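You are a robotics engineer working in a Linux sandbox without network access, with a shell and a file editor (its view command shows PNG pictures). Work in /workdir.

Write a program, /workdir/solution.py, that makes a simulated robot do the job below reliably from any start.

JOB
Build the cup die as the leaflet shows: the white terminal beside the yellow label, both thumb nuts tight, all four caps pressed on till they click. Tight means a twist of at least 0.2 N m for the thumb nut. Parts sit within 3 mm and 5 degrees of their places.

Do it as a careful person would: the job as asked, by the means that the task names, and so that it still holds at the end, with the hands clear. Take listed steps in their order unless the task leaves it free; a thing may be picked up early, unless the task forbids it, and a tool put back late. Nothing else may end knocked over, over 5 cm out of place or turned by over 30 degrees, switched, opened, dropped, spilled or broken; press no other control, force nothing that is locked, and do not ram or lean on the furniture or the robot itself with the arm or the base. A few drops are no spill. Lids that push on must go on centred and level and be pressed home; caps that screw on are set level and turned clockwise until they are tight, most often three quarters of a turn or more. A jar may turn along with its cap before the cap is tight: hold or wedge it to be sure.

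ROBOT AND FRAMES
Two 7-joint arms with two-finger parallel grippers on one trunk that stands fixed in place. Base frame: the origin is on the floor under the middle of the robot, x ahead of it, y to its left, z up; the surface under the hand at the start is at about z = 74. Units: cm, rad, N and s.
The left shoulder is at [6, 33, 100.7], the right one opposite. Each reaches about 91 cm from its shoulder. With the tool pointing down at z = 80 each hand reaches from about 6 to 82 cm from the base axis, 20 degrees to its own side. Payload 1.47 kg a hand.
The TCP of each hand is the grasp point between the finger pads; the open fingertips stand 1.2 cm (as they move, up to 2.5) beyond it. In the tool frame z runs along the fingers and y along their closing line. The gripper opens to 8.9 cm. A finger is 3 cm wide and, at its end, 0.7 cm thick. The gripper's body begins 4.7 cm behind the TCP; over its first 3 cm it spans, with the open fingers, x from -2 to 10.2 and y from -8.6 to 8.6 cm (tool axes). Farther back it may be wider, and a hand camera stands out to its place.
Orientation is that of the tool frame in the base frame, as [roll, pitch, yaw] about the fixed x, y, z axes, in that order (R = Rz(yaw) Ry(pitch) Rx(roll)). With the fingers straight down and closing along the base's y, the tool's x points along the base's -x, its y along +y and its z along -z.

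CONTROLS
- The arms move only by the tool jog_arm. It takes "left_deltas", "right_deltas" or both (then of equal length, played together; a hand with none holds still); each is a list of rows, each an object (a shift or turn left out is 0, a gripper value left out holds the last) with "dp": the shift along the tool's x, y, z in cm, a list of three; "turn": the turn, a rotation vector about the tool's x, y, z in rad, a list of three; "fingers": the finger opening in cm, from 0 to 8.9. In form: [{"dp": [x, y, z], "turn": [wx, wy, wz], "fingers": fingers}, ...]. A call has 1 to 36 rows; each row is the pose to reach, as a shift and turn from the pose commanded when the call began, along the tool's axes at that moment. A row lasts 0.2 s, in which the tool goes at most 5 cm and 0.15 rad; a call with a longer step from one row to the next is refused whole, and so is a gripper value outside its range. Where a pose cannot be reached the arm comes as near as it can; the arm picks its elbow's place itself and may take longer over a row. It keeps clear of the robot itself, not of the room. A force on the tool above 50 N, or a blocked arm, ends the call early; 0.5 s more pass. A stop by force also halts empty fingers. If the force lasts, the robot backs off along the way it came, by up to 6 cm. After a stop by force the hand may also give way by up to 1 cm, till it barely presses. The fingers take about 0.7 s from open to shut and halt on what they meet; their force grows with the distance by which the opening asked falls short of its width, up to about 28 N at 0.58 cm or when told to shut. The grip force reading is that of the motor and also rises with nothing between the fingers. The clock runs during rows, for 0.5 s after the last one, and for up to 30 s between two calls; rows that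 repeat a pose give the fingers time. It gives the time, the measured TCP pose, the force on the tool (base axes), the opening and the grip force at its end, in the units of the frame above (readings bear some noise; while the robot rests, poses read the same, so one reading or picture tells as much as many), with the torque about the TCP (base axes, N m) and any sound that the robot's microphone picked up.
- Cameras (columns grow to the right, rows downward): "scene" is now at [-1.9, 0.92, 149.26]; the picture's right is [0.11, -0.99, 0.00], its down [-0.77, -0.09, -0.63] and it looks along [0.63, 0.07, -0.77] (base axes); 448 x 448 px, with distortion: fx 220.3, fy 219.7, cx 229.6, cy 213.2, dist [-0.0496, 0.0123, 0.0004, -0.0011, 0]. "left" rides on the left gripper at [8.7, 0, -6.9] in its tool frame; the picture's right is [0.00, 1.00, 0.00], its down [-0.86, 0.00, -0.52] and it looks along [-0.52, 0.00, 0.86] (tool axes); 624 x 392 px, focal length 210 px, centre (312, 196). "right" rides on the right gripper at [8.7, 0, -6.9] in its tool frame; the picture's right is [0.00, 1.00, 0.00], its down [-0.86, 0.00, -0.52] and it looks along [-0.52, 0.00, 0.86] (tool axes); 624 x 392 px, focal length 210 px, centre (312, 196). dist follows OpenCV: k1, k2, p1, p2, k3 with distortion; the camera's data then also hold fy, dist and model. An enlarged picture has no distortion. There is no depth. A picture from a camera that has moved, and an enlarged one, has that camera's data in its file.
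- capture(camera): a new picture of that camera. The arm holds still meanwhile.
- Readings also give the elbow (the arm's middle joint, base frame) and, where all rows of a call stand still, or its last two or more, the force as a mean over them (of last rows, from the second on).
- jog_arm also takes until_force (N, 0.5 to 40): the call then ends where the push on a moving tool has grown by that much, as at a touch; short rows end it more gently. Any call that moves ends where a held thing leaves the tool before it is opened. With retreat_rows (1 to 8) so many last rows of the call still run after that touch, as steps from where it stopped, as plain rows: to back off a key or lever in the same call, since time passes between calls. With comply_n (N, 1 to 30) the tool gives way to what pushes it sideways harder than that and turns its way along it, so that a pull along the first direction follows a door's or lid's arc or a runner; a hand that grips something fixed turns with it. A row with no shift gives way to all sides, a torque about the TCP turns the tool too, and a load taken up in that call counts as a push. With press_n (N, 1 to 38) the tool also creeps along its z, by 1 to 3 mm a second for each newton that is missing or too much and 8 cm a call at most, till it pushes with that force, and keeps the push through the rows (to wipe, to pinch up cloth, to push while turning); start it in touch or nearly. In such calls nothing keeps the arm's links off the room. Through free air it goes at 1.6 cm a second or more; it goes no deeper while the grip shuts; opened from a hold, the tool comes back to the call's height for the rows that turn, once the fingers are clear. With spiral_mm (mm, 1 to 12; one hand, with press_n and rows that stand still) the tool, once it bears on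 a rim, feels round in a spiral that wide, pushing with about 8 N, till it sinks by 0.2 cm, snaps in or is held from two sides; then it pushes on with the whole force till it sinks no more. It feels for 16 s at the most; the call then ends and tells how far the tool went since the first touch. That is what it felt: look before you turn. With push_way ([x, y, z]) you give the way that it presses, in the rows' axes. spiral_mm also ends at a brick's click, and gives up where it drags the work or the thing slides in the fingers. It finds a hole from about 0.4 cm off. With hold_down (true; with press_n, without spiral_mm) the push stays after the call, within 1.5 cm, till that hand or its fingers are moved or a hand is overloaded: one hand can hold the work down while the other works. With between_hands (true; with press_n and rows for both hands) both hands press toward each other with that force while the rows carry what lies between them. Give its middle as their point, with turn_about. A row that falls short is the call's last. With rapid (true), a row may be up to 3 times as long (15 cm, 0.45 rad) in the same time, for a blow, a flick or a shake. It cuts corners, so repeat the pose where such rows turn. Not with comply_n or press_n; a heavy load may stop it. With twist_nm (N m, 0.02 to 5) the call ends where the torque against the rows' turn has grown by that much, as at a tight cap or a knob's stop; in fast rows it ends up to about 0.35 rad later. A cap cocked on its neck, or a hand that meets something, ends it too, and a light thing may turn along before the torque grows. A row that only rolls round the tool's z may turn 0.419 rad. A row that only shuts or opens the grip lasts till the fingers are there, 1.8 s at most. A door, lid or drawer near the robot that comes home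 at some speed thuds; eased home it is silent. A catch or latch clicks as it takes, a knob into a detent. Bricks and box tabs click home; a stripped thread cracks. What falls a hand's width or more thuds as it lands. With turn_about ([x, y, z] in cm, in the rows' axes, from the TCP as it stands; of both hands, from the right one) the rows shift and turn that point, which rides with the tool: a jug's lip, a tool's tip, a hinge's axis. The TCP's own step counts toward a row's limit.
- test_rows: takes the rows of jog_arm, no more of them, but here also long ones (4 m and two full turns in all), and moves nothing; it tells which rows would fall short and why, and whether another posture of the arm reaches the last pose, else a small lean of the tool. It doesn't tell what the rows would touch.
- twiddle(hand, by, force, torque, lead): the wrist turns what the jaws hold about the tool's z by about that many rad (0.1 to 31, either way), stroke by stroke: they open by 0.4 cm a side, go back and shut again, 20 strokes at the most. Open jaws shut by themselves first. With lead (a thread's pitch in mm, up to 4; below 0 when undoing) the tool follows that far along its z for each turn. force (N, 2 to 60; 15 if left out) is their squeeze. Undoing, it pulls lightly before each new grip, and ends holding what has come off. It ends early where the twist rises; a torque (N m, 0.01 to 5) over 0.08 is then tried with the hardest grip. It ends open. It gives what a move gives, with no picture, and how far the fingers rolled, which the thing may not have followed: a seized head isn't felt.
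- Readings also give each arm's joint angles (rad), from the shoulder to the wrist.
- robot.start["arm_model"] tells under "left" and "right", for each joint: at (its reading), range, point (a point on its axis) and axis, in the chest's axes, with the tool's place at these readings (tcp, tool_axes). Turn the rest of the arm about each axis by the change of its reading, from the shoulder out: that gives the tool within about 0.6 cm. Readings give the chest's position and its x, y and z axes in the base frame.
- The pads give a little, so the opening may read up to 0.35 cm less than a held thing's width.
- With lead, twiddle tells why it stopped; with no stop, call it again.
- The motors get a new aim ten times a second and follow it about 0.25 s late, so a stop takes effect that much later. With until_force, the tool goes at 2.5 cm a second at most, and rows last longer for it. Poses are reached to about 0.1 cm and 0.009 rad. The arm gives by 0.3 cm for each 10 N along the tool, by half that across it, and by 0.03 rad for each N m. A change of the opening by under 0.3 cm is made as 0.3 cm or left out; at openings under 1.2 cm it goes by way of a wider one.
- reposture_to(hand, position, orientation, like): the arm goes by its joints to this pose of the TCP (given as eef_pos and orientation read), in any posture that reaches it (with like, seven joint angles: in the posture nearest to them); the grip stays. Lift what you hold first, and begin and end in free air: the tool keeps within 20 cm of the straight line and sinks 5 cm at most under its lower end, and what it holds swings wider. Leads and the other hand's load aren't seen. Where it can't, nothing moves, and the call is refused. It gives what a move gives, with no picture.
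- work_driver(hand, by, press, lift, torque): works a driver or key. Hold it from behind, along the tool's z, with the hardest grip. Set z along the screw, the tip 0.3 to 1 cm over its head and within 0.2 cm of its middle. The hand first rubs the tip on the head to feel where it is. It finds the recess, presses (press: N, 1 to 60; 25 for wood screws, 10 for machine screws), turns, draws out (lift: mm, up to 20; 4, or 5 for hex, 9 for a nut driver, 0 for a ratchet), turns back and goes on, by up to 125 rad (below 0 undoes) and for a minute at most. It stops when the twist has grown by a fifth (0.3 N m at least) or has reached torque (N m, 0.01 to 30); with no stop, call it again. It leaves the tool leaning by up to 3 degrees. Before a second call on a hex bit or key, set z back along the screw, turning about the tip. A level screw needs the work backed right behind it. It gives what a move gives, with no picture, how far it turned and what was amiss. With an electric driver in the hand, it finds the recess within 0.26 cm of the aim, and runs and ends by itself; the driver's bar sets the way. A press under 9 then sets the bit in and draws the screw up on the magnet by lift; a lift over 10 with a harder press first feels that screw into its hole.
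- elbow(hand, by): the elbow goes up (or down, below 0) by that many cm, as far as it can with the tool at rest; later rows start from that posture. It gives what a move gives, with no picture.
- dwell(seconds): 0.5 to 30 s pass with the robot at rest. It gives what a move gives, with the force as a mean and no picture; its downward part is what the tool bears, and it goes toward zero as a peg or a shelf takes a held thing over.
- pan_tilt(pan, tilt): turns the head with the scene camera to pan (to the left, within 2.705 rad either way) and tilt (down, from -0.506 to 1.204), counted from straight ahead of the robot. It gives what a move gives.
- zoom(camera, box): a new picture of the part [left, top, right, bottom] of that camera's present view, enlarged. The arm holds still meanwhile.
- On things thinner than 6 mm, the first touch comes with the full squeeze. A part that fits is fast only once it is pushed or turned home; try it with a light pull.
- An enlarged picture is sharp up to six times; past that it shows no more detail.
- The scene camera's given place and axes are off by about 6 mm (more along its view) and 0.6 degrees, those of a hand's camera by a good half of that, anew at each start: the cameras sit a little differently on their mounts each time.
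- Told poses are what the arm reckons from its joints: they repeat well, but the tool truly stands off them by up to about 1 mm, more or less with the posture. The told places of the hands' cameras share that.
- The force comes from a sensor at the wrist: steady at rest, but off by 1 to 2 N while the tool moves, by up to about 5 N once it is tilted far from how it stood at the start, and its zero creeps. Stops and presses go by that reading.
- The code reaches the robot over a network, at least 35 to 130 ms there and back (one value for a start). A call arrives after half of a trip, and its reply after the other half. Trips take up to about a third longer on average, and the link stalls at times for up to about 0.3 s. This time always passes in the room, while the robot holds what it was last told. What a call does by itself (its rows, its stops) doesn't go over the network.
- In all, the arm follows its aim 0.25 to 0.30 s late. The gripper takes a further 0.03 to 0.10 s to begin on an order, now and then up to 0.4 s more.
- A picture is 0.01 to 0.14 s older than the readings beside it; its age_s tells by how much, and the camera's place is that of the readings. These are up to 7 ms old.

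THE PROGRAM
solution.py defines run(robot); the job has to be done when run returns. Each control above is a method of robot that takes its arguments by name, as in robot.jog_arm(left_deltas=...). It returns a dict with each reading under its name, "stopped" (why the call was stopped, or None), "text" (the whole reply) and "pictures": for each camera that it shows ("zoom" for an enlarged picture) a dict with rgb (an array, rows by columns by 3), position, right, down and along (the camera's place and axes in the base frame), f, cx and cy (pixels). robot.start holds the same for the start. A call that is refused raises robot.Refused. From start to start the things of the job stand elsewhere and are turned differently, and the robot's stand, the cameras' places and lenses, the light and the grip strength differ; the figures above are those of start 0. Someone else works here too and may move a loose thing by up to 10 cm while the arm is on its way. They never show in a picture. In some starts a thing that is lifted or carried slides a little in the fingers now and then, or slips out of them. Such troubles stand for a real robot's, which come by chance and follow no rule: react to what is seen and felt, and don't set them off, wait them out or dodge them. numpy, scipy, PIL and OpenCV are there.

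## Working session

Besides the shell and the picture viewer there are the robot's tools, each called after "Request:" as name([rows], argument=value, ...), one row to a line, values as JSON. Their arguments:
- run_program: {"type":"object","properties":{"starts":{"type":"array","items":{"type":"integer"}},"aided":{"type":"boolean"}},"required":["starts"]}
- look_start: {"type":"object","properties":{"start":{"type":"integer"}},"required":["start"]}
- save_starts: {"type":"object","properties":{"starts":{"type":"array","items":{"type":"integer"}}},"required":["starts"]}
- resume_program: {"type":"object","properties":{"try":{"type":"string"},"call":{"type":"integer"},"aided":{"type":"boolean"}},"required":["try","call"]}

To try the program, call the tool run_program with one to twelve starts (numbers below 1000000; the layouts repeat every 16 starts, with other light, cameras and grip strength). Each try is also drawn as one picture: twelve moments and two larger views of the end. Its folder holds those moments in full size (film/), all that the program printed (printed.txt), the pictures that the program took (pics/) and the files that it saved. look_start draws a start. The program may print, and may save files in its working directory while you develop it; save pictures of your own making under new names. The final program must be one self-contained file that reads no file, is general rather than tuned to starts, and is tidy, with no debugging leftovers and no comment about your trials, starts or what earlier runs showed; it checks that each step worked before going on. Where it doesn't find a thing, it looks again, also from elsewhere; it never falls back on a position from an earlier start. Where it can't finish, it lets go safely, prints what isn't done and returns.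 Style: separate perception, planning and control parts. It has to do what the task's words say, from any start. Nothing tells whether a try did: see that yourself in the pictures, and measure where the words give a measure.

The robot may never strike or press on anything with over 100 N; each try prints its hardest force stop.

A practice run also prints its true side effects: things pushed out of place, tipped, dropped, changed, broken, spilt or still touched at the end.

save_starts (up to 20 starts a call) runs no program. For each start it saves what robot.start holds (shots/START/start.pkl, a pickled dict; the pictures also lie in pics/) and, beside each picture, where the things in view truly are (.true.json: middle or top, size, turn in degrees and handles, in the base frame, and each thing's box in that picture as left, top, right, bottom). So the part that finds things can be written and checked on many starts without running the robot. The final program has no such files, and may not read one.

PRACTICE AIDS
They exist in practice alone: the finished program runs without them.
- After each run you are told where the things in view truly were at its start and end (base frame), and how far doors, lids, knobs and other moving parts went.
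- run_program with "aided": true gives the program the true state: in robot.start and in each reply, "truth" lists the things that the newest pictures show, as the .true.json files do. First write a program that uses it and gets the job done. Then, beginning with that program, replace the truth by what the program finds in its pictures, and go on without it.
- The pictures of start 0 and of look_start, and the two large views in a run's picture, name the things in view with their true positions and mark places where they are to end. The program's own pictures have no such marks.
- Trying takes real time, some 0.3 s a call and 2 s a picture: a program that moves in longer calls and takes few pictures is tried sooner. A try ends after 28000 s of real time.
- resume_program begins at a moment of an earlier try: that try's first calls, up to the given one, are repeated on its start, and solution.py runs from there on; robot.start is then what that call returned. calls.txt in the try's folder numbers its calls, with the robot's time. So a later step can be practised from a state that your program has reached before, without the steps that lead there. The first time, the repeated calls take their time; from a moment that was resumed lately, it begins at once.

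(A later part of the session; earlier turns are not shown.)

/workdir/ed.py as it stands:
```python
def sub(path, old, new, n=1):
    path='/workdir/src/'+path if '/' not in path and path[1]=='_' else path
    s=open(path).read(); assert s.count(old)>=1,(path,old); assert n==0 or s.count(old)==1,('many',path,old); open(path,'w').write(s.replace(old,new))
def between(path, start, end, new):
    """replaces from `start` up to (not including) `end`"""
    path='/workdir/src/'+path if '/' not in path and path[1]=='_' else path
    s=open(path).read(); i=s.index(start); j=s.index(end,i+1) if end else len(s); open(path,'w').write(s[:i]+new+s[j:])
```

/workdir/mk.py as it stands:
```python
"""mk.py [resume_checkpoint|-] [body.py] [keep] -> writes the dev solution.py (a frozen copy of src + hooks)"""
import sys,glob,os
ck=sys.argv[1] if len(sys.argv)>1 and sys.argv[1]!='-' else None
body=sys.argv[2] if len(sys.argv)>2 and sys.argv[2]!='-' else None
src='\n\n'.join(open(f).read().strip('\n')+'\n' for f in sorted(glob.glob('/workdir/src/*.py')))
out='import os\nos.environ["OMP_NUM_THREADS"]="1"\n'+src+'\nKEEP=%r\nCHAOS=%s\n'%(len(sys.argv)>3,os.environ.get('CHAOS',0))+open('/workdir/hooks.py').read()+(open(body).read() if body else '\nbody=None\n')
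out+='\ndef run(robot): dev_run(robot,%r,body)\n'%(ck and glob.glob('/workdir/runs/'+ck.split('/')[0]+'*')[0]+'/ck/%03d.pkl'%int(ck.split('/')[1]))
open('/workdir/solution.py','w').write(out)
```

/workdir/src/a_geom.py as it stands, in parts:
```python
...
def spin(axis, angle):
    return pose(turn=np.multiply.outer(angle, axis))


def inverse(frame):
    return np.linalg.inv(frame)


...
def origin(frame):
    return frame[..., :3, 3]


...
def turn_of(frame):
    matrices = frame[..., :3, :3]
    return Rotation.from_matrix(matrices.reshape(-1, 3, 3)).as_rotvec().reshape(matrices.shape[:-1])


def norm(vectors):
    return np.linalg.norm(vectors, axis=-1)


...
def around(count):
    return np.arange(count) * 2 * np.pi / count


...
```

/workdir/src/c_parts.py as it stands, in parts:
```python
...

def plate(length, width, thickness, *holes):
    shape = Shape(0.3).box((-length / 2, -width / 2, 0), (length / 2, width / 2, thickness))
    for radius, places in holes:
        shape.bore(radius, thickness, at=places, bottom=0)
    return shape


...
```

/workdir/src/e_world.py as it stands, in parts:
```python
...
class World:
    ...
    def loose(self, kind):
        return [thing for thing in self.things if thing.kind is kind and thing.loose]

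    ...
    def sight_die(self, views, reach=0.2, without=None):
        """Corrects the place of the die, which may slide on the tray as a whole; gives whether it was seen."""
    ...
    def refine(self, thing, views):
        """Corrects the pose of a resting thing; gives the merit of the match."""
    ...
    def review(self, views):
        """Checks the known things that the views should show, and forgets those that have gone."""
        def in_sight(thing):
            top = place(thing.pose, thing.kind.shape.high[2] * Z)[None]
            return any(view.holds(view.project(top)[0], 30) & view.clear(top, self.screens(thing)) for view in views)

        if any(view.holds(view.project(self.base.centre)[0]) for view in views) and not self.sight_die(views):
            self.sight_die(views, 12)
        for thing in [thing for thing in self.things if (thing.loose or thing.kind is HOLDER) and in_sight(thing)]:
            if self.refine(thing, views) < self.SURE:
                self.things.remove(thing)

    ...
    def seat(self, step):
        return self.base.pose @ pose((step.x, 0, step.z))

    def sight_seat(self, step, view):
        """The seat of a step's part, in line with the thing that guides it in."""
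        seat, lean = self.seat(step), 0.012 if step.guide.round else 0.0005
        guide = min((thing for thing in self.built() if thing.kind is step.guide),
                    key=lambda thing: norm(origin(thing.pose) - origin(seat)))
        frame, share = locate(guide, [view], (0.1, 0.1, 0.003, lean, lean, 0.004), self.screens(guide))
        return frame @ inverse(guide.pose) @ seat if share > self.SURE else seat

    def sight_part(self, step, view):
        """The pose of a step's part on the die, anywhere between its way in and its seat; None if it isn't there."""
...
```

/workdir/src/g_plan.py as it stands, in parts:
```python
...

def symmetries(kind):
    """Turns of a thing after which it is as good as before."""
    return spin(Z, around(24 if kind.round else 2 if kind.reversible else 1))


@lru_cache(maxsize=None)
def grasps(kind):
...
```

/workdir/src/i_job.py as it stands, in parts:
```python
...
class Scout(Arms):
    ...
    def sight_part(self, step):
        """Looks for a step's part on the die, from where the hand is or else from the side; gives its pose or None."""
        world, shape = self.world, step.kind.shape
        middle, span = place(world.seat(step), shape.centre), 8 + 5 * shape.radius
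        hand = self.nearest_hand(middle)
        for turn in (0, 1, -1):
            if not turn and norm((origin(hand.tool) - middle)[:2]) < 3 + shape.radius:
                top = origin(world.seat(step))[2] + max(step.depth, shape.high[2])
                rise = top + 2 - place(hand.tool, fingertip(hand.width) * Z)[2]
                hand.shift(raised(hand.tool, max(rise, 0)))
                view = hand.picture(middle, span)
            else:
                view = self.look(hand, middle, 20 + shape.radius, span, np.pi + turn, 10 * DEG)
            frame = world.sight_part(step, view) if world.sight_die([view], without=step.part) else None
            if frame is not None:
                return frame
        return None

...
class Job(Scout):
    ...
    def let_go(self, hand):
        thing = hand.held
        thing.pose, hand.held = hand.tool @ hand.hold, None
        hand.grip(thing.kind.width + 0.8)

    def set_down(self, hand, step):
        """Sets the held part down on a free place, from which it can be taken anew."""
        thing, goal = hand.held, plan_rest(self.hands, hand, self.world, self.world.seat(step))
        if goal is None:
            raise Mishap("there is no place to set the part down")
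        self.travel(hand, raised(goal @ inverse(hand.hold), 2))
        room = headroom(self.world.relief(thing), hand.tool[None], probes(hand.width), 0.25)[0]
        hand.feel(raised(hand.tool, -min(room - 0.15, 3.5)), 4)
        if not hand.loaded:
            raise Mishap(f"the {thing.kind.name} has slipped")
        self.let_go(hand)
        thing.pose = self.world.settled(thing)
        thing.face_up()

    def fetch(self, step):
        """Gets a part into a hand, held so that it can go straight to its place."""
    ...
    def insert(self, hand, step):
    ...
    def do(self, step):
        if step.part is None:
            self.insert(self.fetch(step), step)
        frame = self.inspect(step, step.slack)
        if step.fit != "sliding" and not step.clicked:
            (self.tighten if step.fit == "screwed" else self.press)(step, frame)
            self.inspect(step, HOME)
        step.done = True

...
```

Request:
resume_program(try="020_start1", call=432, aided=true)

```text
start 1: the program ran to its end; ended at 1497 s after 166 calls; force stops 0; side effects: none; picture: runs/022_start1/film.png
truly, at the start (base frame, cm): insulating plate middle [52.2, 28.0, 75.6], turned 101.0 degrees; heater plate middle [66.6, 34.8, 75.8], turned 90.0 degrees; cavity block middle [78.1, 26.0, 76.3], turned -93.0 degrees; punch plate middle [79.5, -4.9, 75.8], turned -91.0 degrees; ejector plug middle [45.8, -11.2, 75.0], turned 148.0 degrees; cup punch middle [67.1, 16.6, 78.7], turned 25.0 degrees; draw ring middle [70.5, -6.5, 75.7], turned -90.0 degrees; guide pillar middle [78.5, -24.5, 80.7], turned -90.0 degrees; rubber spring middle [71.0, -23.5, 77.5], turned -90.0 degrees; ejector plug middle [54.5, -27.0, 76.2], turned -90.0 degrees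; cup punch middle [46.1, -17.6, 77.5], turned 130.0 degrees; draw ring middle [70.5, -14.7, 75.7], turned -90.0 degrees; guide pillar middle [78.5, -31.5, 80.7], turned -90.0 degrees; rubber spring middle [73.5, -40.1, 77.5], turned 128.0 degrees; thumb nut middle [54.5, -32.5, 76.0], turned 90.0 degrees; punch cap middle [62.5, -21.5, 76.0], turned 90.0 degrees
truly, at the end (base frame, cm): insulating plate middle [58.5, -2.0, 77.2], turned 90.0 degrees; heater plate middle [57.9, -1.9, 78.2], turned -90.0 degrees; cavity block middle [58.5, -1.9, 79.9], turned -90.0 degrees; punch plate middle [58.6, -2.0, 85.0], turned -90.0 degrees; cup punch middle [58.5, 1.0, 83.1], turned -40.0 degrees; draw ring middle [58.5, 1.0, 81.5], turned -75.0 degrees; rubber spring middle [58.5, 10.4, 82.1], turned -45.0 degrees; cup punch middle [58.5, -4.8, 83.1], turned 116.0 degrees; draw ring middle [58.4, -4.8, 81.5], turned -46.0 degrees; rubber spring middle [58.5, -14.4, 82.1], turned -171.0 degrees; punch cap middle [58.5, 1.0, 86.5], turned 122.0 degrees; pillar cap middle [58.5, 10.4, 87.4], turned 79.0 degrees; thumb nut middle [58.5, -9.9, 81.8], turned 87.0 degrees; punch cap middle [58.5, -4.8, 86.5], turned 104.0 degrees; pillar cap middle [58.5, -14.4, 87.4], turned 105.0 degrees; timer middle [50.5, 75.5, 76.8], turned -90.0 degrees
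done 20 real 646 2 mishaps
```

```bash
cd /workdir; head -75 runs/022_start1/log.txt | grep -v "tool off" | cut -c1-170; grep -n "MISHAP\|pressed\|   part\|NO HEARD" runs/022_start1/log.txt; CHAOS=0.6 python mk.py - - keep
```

```text
=== MISHAP punch plate: resumed (checkpoint 432, real 19s)
PRINT punch plate: resumed
433 R 4r until_=15 p[55.52 -9.33 94.14] F[-0.3 0.6 0.5] w0.00 j3=1.0
434 R 15r f8.9 p[49. -5.59 102.98] F[0.6 0.5 0.4] w8.89 j3=1.1
436 R 14r f8.9 p[55.59 -18.09 99.43] F[-0.3 0.7 0.4] w8.89 j3=0.9
438 R 14r f8.9 p[55.97 -8.99 104.96] F[0.2 0.5 0.4] w8.89 j3=0.8
440 R 14r f8.9 p[47.71 -2.94 95.66] F[0.4 0.8 0.6] w8.89
442 R 14r f8.9 p[54.28 -16.78 102.95] F[0.2 0.6 0.4] w8.89
   locate[sight_die] die share 0.57 d[-0.15 -0.13 -0. ] turn[-0. -0. 0.]
   refine punch cap merit 0.38 at [62.49 -21.52 76.11] lean 0.0 err[-0.01 -0.02 0.11]
   refine punch cap merit 0.56 at [62.46 -26.53 76.11] lean 0.0
   review missing ['punch plate', 'punch cap'] 5s
   search punch plate [62.99 -5.08 82.8 ] lean 29 err[0.09 -0.08 -0.1 ] 11.7s
   search punch cap [62.5 -21.52 76.11] lean 0 err[0. -0.02 0.11] 18.7s
=== punch plate (checkpoint 443, real 71s)
   plan_pick left cost 6.4 direct True p[64.76 -1.77 83.87] head -124 tilt -42 hold [-1.83 0. 3.93] 1.2s
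444 R repostu p[30. -51.99 104.04] F[0. 0.6 0.8] w8.89
445 L 24r f8.9 p[62.76 -1.06 95.7 ] F[0.4 -0.5 -0.6] w8.89
446 L 3r f8.9 p[62.97 -0.87 95.71] F[0.3 -0.6 -0.2] w8.89
   refine punch plate merit 0.61 at [62.9 -4.95 83. ] lean 29.6 err[-0. 0.05 0.1 ]
448 L 5r f5.6 p[63.46 -1. 92.3 ] F[0.7 -0.3 0. ] w5.61
   refine punch plate merit 0.69 at [62.89 -4.94 83.01] lean 29.6 err[-0.01 0.06 0.11]
450 L 3r p[63.44 -0.92 92.3 ] F[0.7 -0.7 -0.4] w5.61
451 L 18r until_=5 p[64.55 -1.64 83.9 ] F[0.5 -0.8 -0.2] w5.61
452 L 1r f0.0 p[64.62 -1.62 83.97] F[0.5 -0.8 -0.3] w4.20
   held 0.84 d[-0.05 -0.02 0.17] turn[-0.1 -0.4 -0.3] err[0.16 0.18 0.03]
   plan_put p[58.59 0.71 87.8 ] head -91 tilt -15 c1.2 0.1s
454 L 21r p[64.64 -1.61 88.88] F[0.5 -0.7 -0.3] w3.17 STOP 5: the held thing left the tool
=== MISHAP punch plate: the left hand didn't get to its goal (stopped in row 5 (left hand): the held thing left the tool; the commanded pose is now the measured one) (che
PRINT punch plate: the left hand didn't get to its goal (stopped in row 5 (left hand): the held thing left the tool; the commanded pose is now the measured one)
455 L 4r until_=15 p[64.64 -1.61 89.87] F[0.3 -0.7 -0.7] w0.00
456 L 35r f8.9 p[57.75 -4.75 102.84] F[0.6 0.2 -0.4] w8.89
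458 L 14r f8.9 p[65.5 7.06 99.37] F[0.1 -0.1 -0.6] w8.89 j3=0.9
460 L 14r f8.9 p[65.04 -1.99 104.91] F[0.3 -0.1 0. ] w8.89
462 L 15r f8.9 p[56.34 -7.36 95.49] F[-0.1 0.2 -1.1] w8.89
464 L 15r f8.9 p[63.99 5.91 102.83] F[-0.1 -0.1 -0.5] w8.89
   locate[sight_die] die share 0.56 d[-0.08 0.07 -0. ] turn[-0. -0. 0.3]
   refine punch cap merit 0.58 at [62.58 -26.44 76.11] lean 0.0
   refine punch cap merit 0.45 at [62.57 -21.46 76.11] lean 0.0 err[0.07 0.04 0.11]
   review missing ['punch plate'] 4s
   search punch plate [63.02 -4.88 82.83] lean 29 err[0.02 0.02 0.03] 11.9s
=== punch plate (checkpoint 465, real 152s)
   plan_pick left cost 5.3 direct True p[64.49 -2.22 83.94] head 56 tilt 28 hold [2.15 -0. 3.02] 1.2s
466 L 35r f8.9 p[62.98 -1.41 96.11] F[0.4 -0.4 -0.3] w8.89 j3=0.9
   refine punch plate merit 0.88 at [63.04 -4.91 82.9 ] lean 29.1 err[0.04 -0.01 0.1 ]
468 L 5r f5.6 p[63.45 -1.67 92.68] F[0.3 -0.4 -0.3] w5.57 j3=0.9
   refine punch plate merit 0.89 at [63.04 -4.91 82.87] lean 29.3 err[0.04 -0.01 0.07]
470 L 3r p[63.45 -1.73 92.62] F[0.3 -0.5 -0.6] w5.57 j3=0.9
471 L 19r until_=5 p[64.41 -2.36 83.96] F[0.4 -0.6 -0.2] w5.57 j3=0.8
472 L 1r f0.0 p[64.43 -2.32 83.98] F[0.2 -0.4 -0.3] w4.20 j3=0.8
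   held 0.94 d[-0.03 -0.01 0.05] turn[0. -0.4 -0.1] err[0.05 -0.04 0.11]
   plan_put p[58.48 0.25 87.54] head 90 tilt 0 c0.6 0.1s
474 L 19r p[66.83 0.12 93.04] F[0.5 0. -3.7] w4.20
   held 0.92 d[0.03 0.01 -0.04] turn[-0. 0.3 -0. ] err[0.02 -0.03 0.06]
   locate[sight_die] die share 0.67 d[0.1 -0.04 -0. ] turn[0. -0. 0.4]
   locate[sight_seat] die base share 0.06 d[0. -0.06 0. ] turn[0. 0. 0.2]
476 L 8r p[58.55 0.15 91.24] F[0.2 0.2 -3.6] w4.20
   held 0.92 d[-0.02 -0.01 0.03] turn[0. -0.1 -0. ] err[0.1 -0.02 0.11]
478 L 36r until_=3 p[58.51 0.07 87.43] F[0.1 -0.1 -2.6] w4.20 STOP 36: touch
PRINT gap -0.01 [-0.1 -0.3 1. 0. 0.03 0. ]
479 L 1r f5.0 p[58.52 0.06 87.44] F[0.4 0.2 0.1] w4.95
480 L 6r p[58.51 0.06 92.07] F[0.3 0.4 -0.1] w4.95
   locate[sight_die] die share 0.43 d[0.01 -0.07 0. ] turn[-0. -0. 0.]
   locate[sight_part] punch plate share 0.91 d[0.02 0.03 -0.06] turn[-0. 0.2 0.3] err[0.12 0.02 0.04]
   part [-0.03 0.01 -0.06]
=== left pillar cap (checkpoint 481, real 241s)
   plan_pick right cost 1.9 direct True p[62.43 -31.99 78.19] head -120 tilt 0 hold [-0. 0. 2.89] 0.9s
482 L 9r p[52.5 3.78 99.96] F[0.5 0. -0.6] w4.95
483 L repostu p[30.08 51.91 104.11] F[0.6 -0.3 0.2] w4.95
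484 R 21r f8.9 p[62.36 -31.99 83.47] F[0.1 0.6 0.2] w8.89
   refine pillar cap merit 0.91 at [62.58 -31.89 76.11] lean 0.1 err[0.08 0.11 0.11]
1:=== MISHAP punch plate: resumed (checkpoint 432, real 19s)
31:=== MISHAP punch plate: the left hand didn't get to its goal (stopped in row 5 (left hand): the held thing left the tool; the commanded pose is now the measured one) (checkpoint 454, real 117s)
69:   part [-0.03 0.01 -0.06]
101:   part [0. -0.06 0.05]
112:PRINT pressed -0.06810279694190058 True
116:   part [0.04 -0.03 -0.12]
144:   part [-0.01 -0.08 0.08]
152:PRINT pressed -0.06526490555154396 True
156:   part [-0.06 -0.04 -0.09]
182:   part [-0.17 -0. 0.06]
190:PRINT pressed -0.12839954948965726 True
194:   part [-0.16 0. 0. ]
222:   part [0.05 -0.04 -0.01]
231:PRINT pressed -0.11286529421791158 True
235:   part [0.02 -0.05 -0.08]
```

```bash
cd /workdir; python - <<'EOF'
from ed import *
sub('e_world.py','''            if self.refine(thing, views) < self.SURE:''','''            if self.refine(thing, views) < 0.7 * self.SURE:''')
sub('e_world.py','''    def sight_seat(self''','''    def seated(self, step):
        """A part that is taken for loose, but sits in this step's place; or None."""
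        for thing in self.loose(step.kind):
            frames = inverse(self.seat(step)) @ thing.pose @ symmetries(step.kind)
            if norm(origin(frames[0])[:2]) < 0.4 and frames[0, 2, 3] < step.slack and norm(turn_of(frames)).min() < 0.2:
                return thing
        return None

    def sight_seat(self''')
sub('g_plan.py','''def symmetries(kind):
    """Turns of a thing after which it is as good as before."""
    return spin(Z, around(24 if kind.round else 2 if kind.reversible else 1))


''','')
sub('c_parts.py','''def plate(length''','''def symmetries(kind):
    """Turns of a thing after which it is as good as before."""
    return spin(Z, around(24 if kind.round else 2 if kind.reversible else 1))


def plate(length''')
sub('i_job.py','''            frame = world.sight_part(step, view) if world.sight_die([view], without=step.part) else None
''','''            world.sight_die([view], without=step.part)
            frame = world.sight_part(step, view)
''')
sub('i_job.py','''        if step.part is None:
            self.insert(self.fetch(step), step)
''','''        step.part = step.part or self.world.seated(step)
        if step.part is None:
            self.insert(self.fetch(step), step)
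        step.part.loose = False
''')
sub('i_job.py','''        self.let_go(hand)
        step.part.loose = False
''','''        self.let_go(hand)
''')
EOF
CHAOS=0.6 python mk.py - - keep; python -c "import solution"; rm -f log.txt; df -h /workdir | tail -1; du -sh runs
```

```text
/dev/vda        252G  4.0G   78G   5% /
2.6G	runs
```

Request:
run_program(starts=[18,20,23,24,26,27], aided=true)

```text
start 18: the program ran to its end; ended at 331 s after 136 calls; force stops 0; side effects: none; picture: runs/023_start18/film.png
truly, at the start (base frame, cm): insulating plate middle [37.9, 34.8, 74.4], turned 103.0 degrees; heater plate middle [56.4, 44.1, 75.8], turned -116.0 degrees; cavity block middle [68.7, 44.5, 76.3], turned -82.0 degrees; punch plate middle [74.5, 8.0, 75.8], turned -90.0 degrees; ejector plug middle [42.6, 0.9, 75.0], turned -12.0 degrees; cup punch middle [56.8, 26.8, 78.7], turned -173.0 degrees; draw ring middle [65.5, 3.5, 75.7], turned -90.0 degrees; guide pillar middle [73.5, -14.5, 80.7], turned -90.0 degrees; rubber spring middle [66.0, -13.5, 77.5], turned -90.0 degrees; ejector plug middle [49.5, -17.0, 76.2], turned -90.0 degrees; cup punch middle [40.0, 12.8, 77.5], turned 74.0 degrees; draw ring middle [65.5, -4.7, 75.7], turned -90.0 degrees; guide pillar middle [73.5, -21.5, 80.7], turned -90.0 degrees; rubber spring middle [75.3, -26.1, 77.5], turned 172.0 degrees; thumb nut middle [49.5, -22.5, 76.0], turned 90.0 degrees; punch cap middle [57.5, -11.5, 76.0], turned 90.0 degrees
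truly, at the end (base frame, cm): insulating plate middle [34.0, 9.8, 74.4], turned 98.0 degrees; heater plate middle [56.4, 44.1, 75.8], turned -116.0 degrees; cavity block middle [68.7, 44.5, 76.3], turned -82.0 degrees; punch plate middle [74.5, 8.0, 75.8], turned -90.0 degrees; ejector plug middle [42.6, 0.9, 75.0], turned -12.0 degrees; cup punch middle [56.8, 26.8, 78.7], turned -173.0 degrees; draw ring middle [65.5, 3.5, 75.7], turned -90.0 degrees; guide pillar middle [73.5, -14.5, 80.7], turned -90.0 degrees; rubber spring middle [66.0, -13.5, 77.5], turned -90.0 degrees; ejector plug middle [49.5, -17.0, 76.2], turned -90.0 degrees; cup punch middle [40.0, 12.8, 77.5], turned 74.0 degrees; draw ring middle [65.5, -4.7, 75.7], turned -90.0 degrees; guide pillar middle [73.5, -21.5, 80.7], turned -90.0 degrees; rubber spring middle [75.3, -26.1, 77.5], turned 172.0 degrees; thumb nut middle [49.5, -22.5, 76.0], turned 90.0 degrees; punch cap middle [57.5, -11.5, 76.0], turned 90.0 degrees
done 0 real 423 13 mishaps

start 20: the program ran to its end; ended at 2340 s after 882 calls; force stops 0; side effects: none; picture: runs/023_start20/film.png
truly, at the start (base frame, cm): insulating plate middle [43.5, 31.3, 75.3], turned 45.0 degrees; heater plate middle [59.4, 31.0, 75.8], turned -90.0 degrees; cavity block middle [74.5, 37.5, 76.3], turned -51.0 degrees; punch plate middle [74.5, 3.0, 75.8], turned -90.0 degrees; ejector plug middle [40.0, -14.3, 75.0], turned -62.0 degrees; cup punch middle [41.2, 2.8, 77.5], turned -88.0 degrees; draw ring middle [65.5, -1.5, 75.7], turned -90.0 degrees; guide pillar middle [73.5, -19.5, 80.7], turned -90.0 degrees; rubber spring middle [66.0, -18.5, 77.5], turned -90.0 degrees; ejector plug middle [49.5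, -22.0, 76.2], turned -90.0 degrees; cup punch middle [40.2, 9.8, 77.5], turned 169.0 degrees; draw ring middle [65.5, -9.7, 75.7], turned -90.0 degrees; guide pillar middle [73.5, -26.5, 80.7], turned -90.0 degrees; rubber spring middle [79.6, -33.8, 76.3], turned -2.0 degrees; thumb nut middle [49.5, -27.5, 76.0], turned 90.0 degrees; punch cap middle [59.7, -15.2, 76.0], turned -20.0 degrees
truly, at the end (base frame, cm): insulating plate middle [53.5, 3.0, 77.2], turned 90.0 degrees; heater plate middle [52.9, 3.0, 78.2], turned -90.0 degrees; cavity block middle [53.6, 3.0, 79.9], turned -90.0 degrees; punch plate middle [53.6, 2.9, 85.0], turned -90.0 degrees; ejector plug middle [53.6, 5.9, 78.6], turned -138.0 degrees; cup punch middle [53.5, 5.8, 83.1], turned -72.0 degrees; draw ring middle [53.5, 5.9, 81.5], turned -76.0 degrees; guide pillar middle [53.6, 15.4, 82.3], turned -75.0 degrees; rubber spring middle [53.5, 15.3, 82.1], turned 12.0 degrees; ejector plug middle [53.6, 0.1, 78.6], turned -77.0 degrees; cup punch middle [53.5, 0.1, 83.1], turned -139.0 degrees; draw ring middle [53.5, 0.1, 81.5], turned -12.0 degrees; guide pillar middle [53.5, -9.4, 82.3], turned -89.0 degrees; rubber spring middle [53.5, -9.4, 82.1], turned 58.0 degrees; thumb nut middle [53.5, 10.9, 81.8], turned 98.0 degrees; punch cap middle [53.5, 5.8, 86.5], turned -89.0 degrees
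done 20 real 3799 17 mishaps

start 23: the program ran to its end; ended at 6601 s after 601 calls; force stops 1, the hardest at 50 N; side effects: none; picture: runs/023_start23/film.png
truly, at the start (base frame, cm): insulating plate middle [45.6, 26.9, 75.5], turned -67.0 degrees; heater plate middle [59.4, 26.0, 75.8], turned -90.0 degrees; cavity block middle [77.3, 31.6, 76.3], turned -35.0 degrees; punch plate middle [74.5, -2.0, 75.8], turned -90.0 degrees; ejector plug middle [40.5, -0.8, 75.0], turned -8.0 degrees; cup punch middle [65.5, 12.4, 78.7], turned 107.0 degrees; draw ring middle [65.5, -6.5, 75.7], turned -90.0 degrees; guide pillar middle [73.5, -24.5, 80.7], turned -90.0 degrees; rubber spring middle [66.0, -23.5, 77.5], turned -90.0 degrees; ejector plug middle [49.5, -27.0, 76.2], turned -90.0 degrees; cup punch middle [65.5, 1.5, 78.7], turned -90.0 degrees; draw ring middle [65.5, -14.7, 75.7], turned -90.0 degrees; guide pillar middle [73.5, -31.5, 80.7], turned -90.0 degrees; rubber spring middle [74.3, -35.7, 77.5], turned -2.0 degrees; thumb nut middle [49.5, -32.5, 76.0], turned 90.0 degrees; punch cap middle [60.2, -19.6, 76.0], turned 41.0 degrees
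truly, at the end (base frame, cm): insulating plate middle [53.5, -1.7, 77.2], turned -90.0 degrees; heater plate middle [52.9, -1.8, 78.2], turned -90.0 degrees; cavity block middle [53.5, -1.7, 79.9], turned -90.0 degrees; punch plate middle [74.5, -2.0, 75.8], turned -90.0 degrees; ejector plug middle [53.5, 1.2, 78.6], turned -7.0 degrees; cup punch middle [65.5, 12.4, 78.7], turned 107.0 degrees; draw ring middle [65.5, -6.5, 75.7], turned -90.0 degrees; guide pillar middle [73.5, -24.5, 80.7], turned -90.0 degrees; rubber spring middle [66.0, -23.5, 77.5], turned -90.0 degrees; ejector plug middle [53.5, -4.6, 78.6], turned -95.0 degrees; cup punch middle [65.5, 1.5, 78.7], turned -90.0 degrees; draw ring middle [65.5, -14.7, 75.7], turned -90.0 degrees; guide pillar middle [73.5, -31.5, 80.7], turned -90.0 degrees; rubber spring middle [74.3, -35.7, 77.5], turned -2.0 degrees; thumb nut middle [53.5, 6.1, 81.8], turned 112.0 degrees; punch cap middle [60.2, -19.6, 76.0], turned 41.0 degrees
done 5 real 15192 16 mishaps

start 24: the program ran to its end; ended at 1404 s after 483 calls; force stops 0; side effects: none; picture: runs/023_start24/film.png
truly, at the start (base frame, cm): insulating plate middle [49.8, 29.1, 75.4], turned 130.0 degrees; heater plate middle [64.4, 31.0, 75.8], turned -90.0 degrees; cavity block middle [74.5, 31.0, 76.3], turned -90.0 degrees; punch plate middle [79.5, 3.0, 75.8], turned -90.0 degrees; ejector plug middle [46.1, -15.5, 75.0], turned 127.0 degrees; cup punch middle [45.2, 10.2, 77.5], turned -47.0 degrees; draw ring middle [70.5, -1.5, 75.7], turned -90.0 degrees; guide pillar middle [78.5, -19.5, 80.7], turned -90.0 degrees; rubber spring middle [71.0, -18.5, 77.5], turned -90.0 degrees; ejector plug middle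 [54.5, -22.0, 76.2], turned -90.0 degrees; cup punch middle [67.0, 15.6, 78.7], turned -144.0 degrees; draw ring middle [70.5, -9.7, 75.7], turned -90.0 degrees; guide pillar middle [78.5, -26.5, 80.7], turned -90.0 degrees; rubber spring middle [80.5, -34.8, 77.5], turned -58.0 degrees; thumb nut middle [54.5, -27.5, 76.0], turned 90.0 degrees; punch cap middle [59.0, -16.5, 76.0], turned 103.0 degrees
truly, at the end (base frame, cm): insulating plate middle [58.6, 3.0, 77.2], turned 90.0 degrees; heater plate middle [57.9, 3.0, 78.2], turned -90.0 degrees; cavity block middle [58.5, 3.0, 79.9], turned -90.0 degrees; punch plate middle [79.5, 3.0, 75.8], turned -90.0 degrees; ejector plug middle [58.5, 5.8, 78.6], turned 126.0 degrees; cup punch middle [59.6, -1.0, 82.6], turned -113.0 degrees; draw ring middle [70.5, -1.5, 75.7], turned -90.0 degrees; guide pillar middle [78.5, -19.5, 80.7], turned -90.0 degrees; rubber spring middle [71.0, -18.5, 77.5], turned -90.0 degrees; ejector plug middle [58.5, 0.1, 78.6], turned -54.0 degrees; cup punch middle [58.6, 5.8, 83.1], turned 156.0 degrees; draw ring middle [70.5, -9.7, 75.7], turned -90.0 degrees; guide pillar middle [78.5, -26.5, 80.7], turned -90.0 degrees; rubber spring middle [80.5, -34.8, 77.5], turned -58.0 degrees; thumb nut middle [58.5, 10.9, 81.8], turned 160.0 degrees; punch cap middle [59.0, -16.5, 76.0], turned 103.0 degrees
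done 8 real 2383 18 mishaps

start 26: the program ran to its end; ended at 1253 s after 481 calls; force stops 0; side effects: none; picture: runs/023_start26/film.png
truly, at the start (base frame, cm): insulating plate middle [45.2, 22.9, 75.4], turned 86.0 degrees; heater plate middle [59.4, 16.0, 75.8], turned -90.0 degrees; cavity block middle [73.8, 17.9, 76.3], turned 25.0 degrees; punch plate middle [74.5, -12.0, 75.8], turned -90.0 degrees; ejector plug middle [42.4, -16.0, 75.0], turned -51.0 degrees; cup punch middle [49.2, 6.7, 78.7], turned -7.0 degrees; draw ring middle [65.5, -16.5, 75.7], turned -90.0 degrees; guide pillar middle [73.5, -34.5, 80.7], turned -90.0 degrees; rubber spring middle [66.0, -33.5, 77.5], turned -90.0 degrees; ejector plug middle [49.5, -37.0, 76.2], turned -90.0 degrees; cup punch middle [40.3, 4.9, 77.5], turned -169.0 degrees; draw ring middle [65.5, -24.7, 75.7], turned -90.0 degrees; guide pillar middle [73.5, -41.5, 80.7], turned -90.0 degrees; rubber spring middle [83.0, -45.0, 75.5], turned -96.0 degrees; thumb nut middle [49.5, -42.5, 76.0], turned 90.0 degrees; punch cap middle [57.5, -31.5, 76.0], turned 90.0 degrees
truly, at the end (base frame, cm): insulating plate middle [53.5, -12.0, 77.2], turned 90.0 degrees; heater plate middle [52.8, -11.9, 78.2], turned -90.0 degrees; cavity block middle [53.4, -11.9, 79.9], turned 90.0 degrees; punch plate middle [74.5, -11.9, 75.8], turned -90.0 degrees; ejector plug middle [53.4, -9.0, 78.6], turned -50.0 degrees; cup punch middle [49.2, 6.7, 78.7], turned -7.0 degrees; draw ring middle [65.5, -16.5, 75.7], turned -90.0 degrees; guide pillar middle [73.5, -34.5, 80.7], turned -90.0 degrees; rubber spring middle [66.0, -33.5, 77.5], turned -90.0 degrees; ejector plug middle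 [53.5, -14.8, 78.6], turned -79.0 degrees; cup punch middle [40.3, 4.9, 77.5], turned -169.0 degrees; draw ring middle [65.5, -24.7, 75.7], turned -90.0 degrees; guide pillar middle [73.5, -41.5, 80.7], turned -90.0 degrees; rubber spring middle [83.0, -45.0, 75.5], turned -96.0 degrees; thumb nut middle [47.1, -3.9, 76.0], turned 106.0 degrees; punch cap middle [57.5, -31.5, 76.0], turned 90.0 degrees
done 5 real 2144 17 mishaps

start 27: the program ran to its end; ended at 1642 s after 586 calls; force stops 0; side effects: none; picture: runs/023_start27/film.png
truly, at the start (base frame, cm): insulating plate middle [42.6, 32.7, 74.4], turned 69.0 degrees; heater plate middle [68.3, 29.0, 75.8], turned -89.0 degrees; cavity block middle [80.3, 38.5, 76.3], turned -77.0 degrees; punch plate middle [79.5, 3.0, 75.8], turned -90.0 degrees; ejector plug middle [47.4, -14.6, 75.0], turned -35.0 degrees; cup punch middle [56.3, 21.7, 78.7], turned 164.0 degrees; draw ring middle [70.5, -1.5, 75.7], turned -90.0 degrees; guide pillar middle [78.5, -19.5, 80.7], turned -90.0 degrees; rubber spring middle [70.4, -15.6, 77.5], turned 22.0 degrees; ejector plug middle [54.5, -22.0, 76.2], turned -90.0 degrees; cup punch middle [46.6, -1.6, 77.5], turned 148.0 degrees; draw ring middle [70.5, -9.7, 75.7], turned -90.0 degrees; guide pillar middle [78.5, -26.5, 80.7], turned -90.0 degrees; rubber spring middle [71.0, -25.5, 77.5], turned -90.0 degrees; thumb nut middle [54.5, -27.5, 76.0], turned 90.0 degrees; punch cap middle [65.7, -16.2, 76.0], turned 145.0 degrees
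truly, at the end (base frame, cm): insulating plate middle [58.6, 3.0, 77.2], turned 90.0 degrees; heater plate middle [57.9, 3.0, 78.2], turned -90.0 degrees; cavity block middle [80.3, 38.5, 76.3], turned -77.0 degrees; punch plate middle [79.5, 3.0, 75.8], turned -90.0 degrees; ejector plug middle [41.6, -11.7, 74.9], turned -135.0 degrees; cup punch middle [56.3, 21.7, 78.7], turned 164.0 degrees; draw ring middle [70.5, -1.5, 75.7], turned -90.0 degrees; guide pillar middle [78.5, -19.5, 80.7], turned -90.0 degrees; rubber spring middle [70.4, -15.6, 77.5], turned 22.0 degrees; ejector plug middle [58.4, 5.8, 78.6], turned -104.0 degrees; cup punch middle [47.5, -3.3, 75.7], turned -90.0 degrees; draw ring middle [70.5, -9.7, 75.7], turned -90.0 degrees; guide pillar middle [78.5, -26.5, 80.7], turned -90.0 degrees; rubber spring middle [71.0, -25.5, 77.5], turned -90.0 degrees; thumb nut middle [54.5, -27.5, 76.0], turned 90.0 degrees; punch cap middle [65.7, -16.2, 76.0], turned 145.0 degrees
done 3 real 2266 23 mishaps
```

```bash
cd /workdir; for s in 18 20 23 24 26 27; do echo "--- $s"; grep "MISHAP\|CHAOS" runs/023_start$s/log.txt | sed 's/=== MISHAP //; s/(checkpoint//; s/; the commanded pose is now the measured one//' | grep -v ": chaos" | cut -c1-170 | awk '{k=$0; sub(/ [0-9]+, real.*/,"",k); if(k!=p) print; else n++; p=k} END{print n" repeats"}'; done
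```

```text
--- 18
survey: the die base wasn't found  26, real 50s)
CHAOS drop insulating plate row 19 of 24 at [40.43 8.99 83.35]
insulating plate: the insulating plate isn't where it was  97, real 366s)
insulating plate: the right hand didn't get to its goal (it fell short)  106, real 379s)
9 repeats
--- 20
CHAOS drop insulating plate row 8 of 28 at [37.61 21.01 76.7 ]
CHAOS drop heater plate row 13 of 20 at [62.27 10.05 79.02]
CHAOS drop left ejector plug row 5 of 18 at [41.87 -9.39 76.72]
CHAOS drop right ejector plug row 3 of 21 at [50.53 -21.71 77.92]
CHAOS drop cavity block row 3 of 25 at [73.64 36.89 78.07]
CHAOS drop left thumb nut row 16 of 29 at [42.29 -5.33 77.41]
CHAOS drop right thumb nut row 2 of 24 at [49.51 -33.4 77.73]
CHAOS drop right cup punch row 5 of 17 at [41.66 4.95 79.27]
CHAOS drop left draw ring row 16 of 18 at [53.52 5.89 87.59]
CHAOS drop right draw ring row 9 of 20 at [63.65 -1.61 82.97]
CHAOS drop left rubber spring row 9 of 26 at [67.21 -4.65 79.22]
CHAOS drop punch plate row 3 of 14 at [73.73 3.06 78.26]
CHAOS drop left pillar cap row 28 of 36 at [44.9 12.89 85.17]
CHAOS drop right pillar cap row 7 of 19 at [53.03 -24.31 78. ]
CHAOS drop left punch cap row 21 of 24 at [54.69 5.97 89.75]
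left punch cap: it isn't home  794, real 3526s)
CHAOS drop right punch cap row 6 of 24 at [60.94 -15.66 79.14]
 repeats
--- 23
CHAOS drop insulating plate row 7 of 26 at [39.75 19.19 76.74]
insulating plate: the right hand didn't get to its goal (stopped in row 5 (right hand): the held thing left the tool)  78, real 310s)
CHAOS drop heater plate row 4 of 21 at [59.3 25.5 79.78]
CHAOS drop right ejector plug row 5 of 22 at [46.85 -22.4 77.87]
CHAOS drop left thumb nut row 7 of 29 at [45.14 -23.82 77.66]
left thumb nut: the right hand didn't get to its goal (stopped in row 6 (right hand): the held thing left the tool)  313, real 1326s)
left thumb nut: it doesn't get tight  359, real 2839s)
9 repeats
--- 24
CHAOS drop insulating plate row 7 of 29 at [41.41 24.62 76.75]
heater plate: the heater plate isn't where it was  90, real 339s)
CHAOS drop heater plate row 7 of 22 at [62.89 28.76 83.55]
CHAOS drop right ejector plug row 11 of 22 at [46.92 -6.14 76.75]
CHAOS drop cavity block row 10 of 20 at [72.97 16.56 82.3 ]
CHAOS drop right thumb nut row 10 of 24 at [47.78 -18.78 76.83]
CHAOS drop right cup punch row 16 of 18 at [58.49 0.1 86.8 ]
right cup punch: it isn't home  384, real 2144s)
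right cup punch: the cup punch is out of reach  420, real 2267s)
right cup punch: the right hand didn't get to its goal (it fell short)  469, real 2370s)
8 repeats
--- 26
CHAOS drop insulating plate row 22 of 31 at [35.96 -11.33 76.71]
insulating plate: the insulating plate isn't where it was  99, real 414s)
CHAOS drop heater plate row 11 of 21 at [62.7 0.03 79.63]
CHAOS drop right ejector plug row 4 of 22 at [47.82 -34.42 77.98]
CHAOS drop cavity block row 21 of 36 at [64.4 0.52 78.08]
CHAOS drop left thumb nut row 24 of 29 at [48.49 -3.68 84.21]
left thumb nut: the thumb nut lay where it couldn't be grasped  335, real 1527s)
left thumb nut: the right hand didn't get to its goal (it fell short)  348, real 1571s)
9 repeats
--- 27
CHAOS drop insulating plate row 9 of 21 at [46.11 19.22 76.66]
CHAOS drop heater plate row 5 of 19 at [68.13 23.74 77.56]
CHAOS drop left ejector plug row 9 of 24 at [42.18 -2.91 80.16]
left ejector plug: the ejector plug lay where it couldn't be grasped  208, real 819s)
right ejector plug: no ejector plug was found  283, real 1158s)
CHAOS drop right ejector plug row 25 of 28 at [41.95 -14.49 77.04]
right ejector plug: the ejector plug isn't where it was  345, real 1412s)
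right ejector plug: the fingers didn't close on the ejector plug  431, real 1744s)
right ejector plug: no ejector plug was found  468, real 1876s)
right ejector plug: the ejector plug lay where it couldn't be grasped  483, real 1955s)
right ejector plug: the fingers didn't close on the ejector plug  564, real 2242s)
right ejector plug: the left hand didn't get to its goal (it fell short)  567, real 2246s)
clearing: the left hand didn't get to its goal (it fell short)  573, real 2251s)
10 repeats
```

```bash
cd /workdir; sed -n '1,45p' runs/023_start18/log.txt | grep -v "tool off" | cut -c1-170 | grep -v "^[0-9]* [LR] "; sed -n '/CHAOS/,$p' runs/023_start18/log.txt | head -50 | cut -c1-420
```

```text
   search die base None 1.6s
   search die base None 1.7s
   search die base None 1.9s
   search die base None 0.8s
   search die base None 0.8s
   search die base None 0.7s
   search die base None 0.7s
   search die base None 0.7s
   search die base None 0.8s
   search die base None 0.7s
   search die base None 0.7s
   search die base None 0.7s
=== MISHAP survey: the die base wasn't found (checkpoint 26, real 50s)
PRINT survey: the die base wasn't found
CHAOS drop insulating plate row 19 of 24 at [40.43 8.99 83.35]
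83 R 22r f6.1 p[43.74 8.54 87.76] F[0.4 0.6 0.1] w6.11
84 R 1r f0.0 p[43.77 8.53 87.78] F[0.3 0.4 -0.3] w0.00
=== MISHAP insulating plate: chaos (checkpoint 84, real 268s)
PRINT insulating plate: chaos
85 R 4r until_=15 p[43.75 8.5 88.76] F[0.3 0.3 -0.6] w0.00
86 R 16r f8.9 p[36.33 9.57 103.02] F[0.2 -0.3 -0.5] w8.87 j3=1.1
88 R 14r f8.9 p[47.12 0.48 99.49] F[0.3 0.7 -0.6] w8.87 j3=1.1
90 R 14r f8.9 p[44.16 8.93 104.96] F[0.7 0.1 -0.4] w8.87
92 R 14r f8.9 p[34.13 11.58 95.81] F[-0.2 -0.2 -1. ] w8.87
94 R 15r f8.9 p[45.44 1.15 102.96] F[0.4 -0.3 -0.9] w8.87
   locate[sight_die] die share 0.65 d[0.1 -0.1 -0. ] turn[0. -0. 0.]
   refine cup punch merit 0.59 at [56.92 26.86 78.9 ] lean 0.1 err[0.12 0.06 0.2 ]
   refine punch cap merit 0.58 at [57.51 -16.23 76.16] lean 0.0
   refine punch cap merit 0.56 at [57.56 -11.25 76.16] lean 0.0 err[0.06 0.25 0.16]
   review missing ['insulating plate', 'ejector plug'] 11s
   search insulating plate [34.19 9.97 74.26] lean 1 err[0.19 0.17 -0.14] 14.7s
   search ejector plug [42.78 1.04 75.15] lean 180 err[0.18 0.14 0.15] 30.4s
=== insulating plate (checkpoint 95, real 343s)
   plan_pick right cost 7.4 direct False p[33.26 16.29 76.51] head -82 tilt 0 hold [-6.39 0. 2.63] 0.6s
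96 R 32r f8.9 p[33.08 16.08 80.88] F[0.2 -0.2 -0.8] w8.87
   tool off [-0.12 -0.04 0.11] [3. -1. 0.]
   refine insulating plate merit 0.23 at [34.17 9.89 74.22] lean 0.6 err[0.17 0.09 -0.18]
=== MISHAP insulating plate: the insulating plate isn't where it was (checkpoint 97, real 366s)
PRINT insulating plate: the insulating plate isn't where it was
98 R 4r until_=15 p[33.17 16.1 81.91] F[-0.1 -0.2 -0.7] w8.87
99 R 19r f8.9 p[25.54 15.29 102.97] F[0.4 -0.2 -0.6] w8.87 j3=1.4
101 R 14r f8.9 p[38.2 8.99 99.5 ] F[1. 0.5 -0.4] w8.87 j3=1.5
103 R 14r f8.9 p[33.32 16.63 104.94] F[0.2 -0.1 -0.3] w8.87 j3=1.0
105 R 14r f8.9 p[23.41 16.65 95.8 ] F[0.3 -0.1 -0.5] w8.87 | right hand out of reach, approached as far as the arm can: row 12 (row 12: the arm would meet the other arm; short by 0.3 cm and 0.035 rad)
106 R 3r f8.9 p[23.41 16.66 95.79] F[0.2 -0.1 -0.5] w8.87 | right hand out of reach, approached as far as the arm can: row 2 (row 2: the arm would meet the other arm; short by 0.4 cm and 0.035 rad)
=== MISHAP insulating plate: the right hand didn't get to its goal (it fell short) (checkpoint 106, real 379s)
PRINT insulating plate: the right hand didn't get to its goal (it fell short)
107 R 4r until_=15 p[23.39 16.63 96.86] F[0.1 -0.2 -1.1] w8.87
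108 R 31r f8.9 p[22.88 16.53 95.71] F[0.3 -0.3 -0.8] w8.87 | right hand out of reach, approached as far as the arm can: row 4 (row 4: the arm would meet the other arm; short by 1.1 cm and 0.087 rad)
109 R 26r f8.9 p[21.74 16.17 97.01] F[0.1 -0.2 -1.1] w8.87 | right hand out of reach, approached as far as the arm can: row 5 (row 5: the arm would meet the other arm; short by 0.2 cm and 0.07 rad)
=== MISHAP insulating plate: the right hand didn't get to its goal (it fell short) (checkpoint 109, real 384s)
PRINT insulating plate: the right hand didn't get to its goal (it fell short)
110 R 4r until_=15 p[21.79 16.21 98.01] F[0.3 -0.3 -0.9] w8.87
111 R 33r f8.9 p[20.9 15.94 94.33] F[0.4 -0.4 -0.5] w8.87 | right hand out of reach, approached as far as the arm can: row 6 (row 6: the arm would meet the other arm; short by 1.6 cm and 0.122 rad)
112 R 26r f8.9 p[19.82 15.57 95.94] F[0.6 -0.3 -0.7] w8.87 | right hand out of reach, approached as far as the arm can: row 6 (row 6: the arm would meet the other arm; short by 0.5 cm and 0.157 rad)
=== MISHAP insulating plate: the right hand didn't get to its goal (it fell short) (checkpoint 112, real 388s)
PRINT insulating plate: the right hand didn't get to its goal (it fell short)
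113 R 4r until_=15 p[19.72 15.59 96.91] F[0.2 0.1 -0.7] w8.87
114 R 34r f8.9 p[18.95 15.32 94. ] F[0.5 -0.3 -0.9] w8.87 | right hand out of reach, approached as far as the arm can: row 5 (row 5: the arm would meet the other arm; short by 0.7 cm and 0.052 rad)
115 R 24r f8.9 p[17.78 14.92 95.85] F[0.3 -0.1 -0.8] w8.87 | right hand out of reach, approached as far as the arm can: row 6 (row 6: the arm would meet the other arm; short by 0.6 cm and 0.157 rad)
=== MISHAP insulating plate: the right hand didn't get to its goal (it fell short) (checkpoint 115, real 393s)
PRINT insulating plate: the right hand didn't get to its goal (it fell short)
116 R 4r until_=15 p[17.75 14.92 96.89] F[0.5 -0.3 -0.8] w8.87
117 R 36r f8.9 p[17.07 14.61 93.64] F[0. 0. -0.6] w8.87 | right hand out of reach, approached as far as the arm can: row 6 (row 6: the arm would meet the other arm; short by 1.7 cm and 0.14 rad)
```

```bash
cd /workdir; for s in 24 26 27; do grep -m1 -B9 "MISHAP.*fell short" runs/023_start$s/log.txt | cut -c1-420; done
```

```text
=== right cup punch (checkpoint 464, real 2360s)
   plan_pick None 0.0s
   plan_drag [84.6 16.68 81.18] [-1.53 -3.7 0. ]
=== MISHAP right cup punch: the cup punch is out of reach (checkpoint 464, real 2360s)
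PRINT right cup punch: the cup punch is out of reach
465 R 4r until_=15 p[9.97 -51.29 103.93] F[-0.6 -0.6 -0.8] w8.87
466 R 35r f8.9 p[15.12 -45.59 102.87] F[-1. -0.6 -0.6] w8.87
468 R 14r f8.9 p[13.1 -46.27 98.53] F[-0.7 -0.8 -0.7] w8.87 | right hand out of reach, approached as far as the arm can: row 4 (row 4: the arm would meet the robot's body; short by 4.2 cm and 0.122 rad)
469 R 11r f8.9 p[13.1 -46.26 98.54] F[-0.8 -0.8 -0.7] w8.87 | right hand out of reach, approached as far as the arm can: row 1 (row 1: the arm would meet the robot's body; short by 0.7 cm and 0.052 rad)
=== MISHAP right cup punch: the right hand didn't get to its goal (it fell short) (checkpoint 469, real 2370s)
   locate[sight_die] die share 0.73 d[0. -0.05 -0. ] turn[-0. -0. 0.1]
   refine punch cap merit 0.49 at [57.42 -36.55 76.09] lean 0.0
   refine punch cap merit 0.59 at [57.54 -31.62 76.09] lean 0.0 err[0.04 -0.12 0.09]
   review missing [] 6s
=== left thumb nut (checkpoint 346, real 1552s)
   plan_pick None 0.1s
   plan_drag [47.11 -3.95 76.88] [-1.53 3.7 0. ]
347 R 13r p[47.58 -4. 81.88] F[2.4 -2.9 10.1] w9.00
348 R 3r p[47.56 -4.02 81.89] F[4.2 -5.8 17.7] w9.00
=== MISHAP left thumb nut: the right hand didn't get to its goal (it fell short) (checkpoint 348, real 1571s)
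561 L 3r p[41.05 -12.55 78.8 ] F[0.2 0.2 1.1] w3.23 j3=1.1
562 L 4r until_=5 p[41.02 -12.57 77.73] F[0.1 0.2 0.9] w3.23 j3=1.1
563 L 1r f0.0 p[41.1 -12.63 78.24] F[0.8 -0.1 9.1] w0.00 j3=1.1
564 L 1r f3.2 p[41.1 -12.62 78.26] F[0.3 0.2 0.8] w3.19 j3=1.1
=== MISHAP right ejector plug: the fingers didn't close on the ejector plug (checkpoint 564, real 2242s)
PRINT right ejector plug: the fingers didn't close on the ejector plug
565 L 4r until_=15 p[41.02 -12.56 78.73] F[0.2 0.3 1. ] w3.19 j3=1.0
566 L 26r f8.9 p[40.97 -12.38 81.97] F[0.2 0.4 1.2] w3.19 j3=1.5 | left hand out of reach, approached as far as the arm can: row 3 (row 3: joint 6 at its end (1 is at the shoulder); short by 2.2 cm and 0.0 rad)
567 L 20r f8.9 p[39.07 -12.43 86.69] F[0.4 0.2 0.9] w3.19 j3=1.5 | left hand out of reach, approached as far as the arm can: row 5 (row 5: joint 6, 7 at its end (1 is at the shoulder); short by 0.5 cm and 0.052 rad)
=== MISHAP right ejector plug: the left hand didn't get to its goal (it fell short) (checkpoint 567, real 2246s)
```

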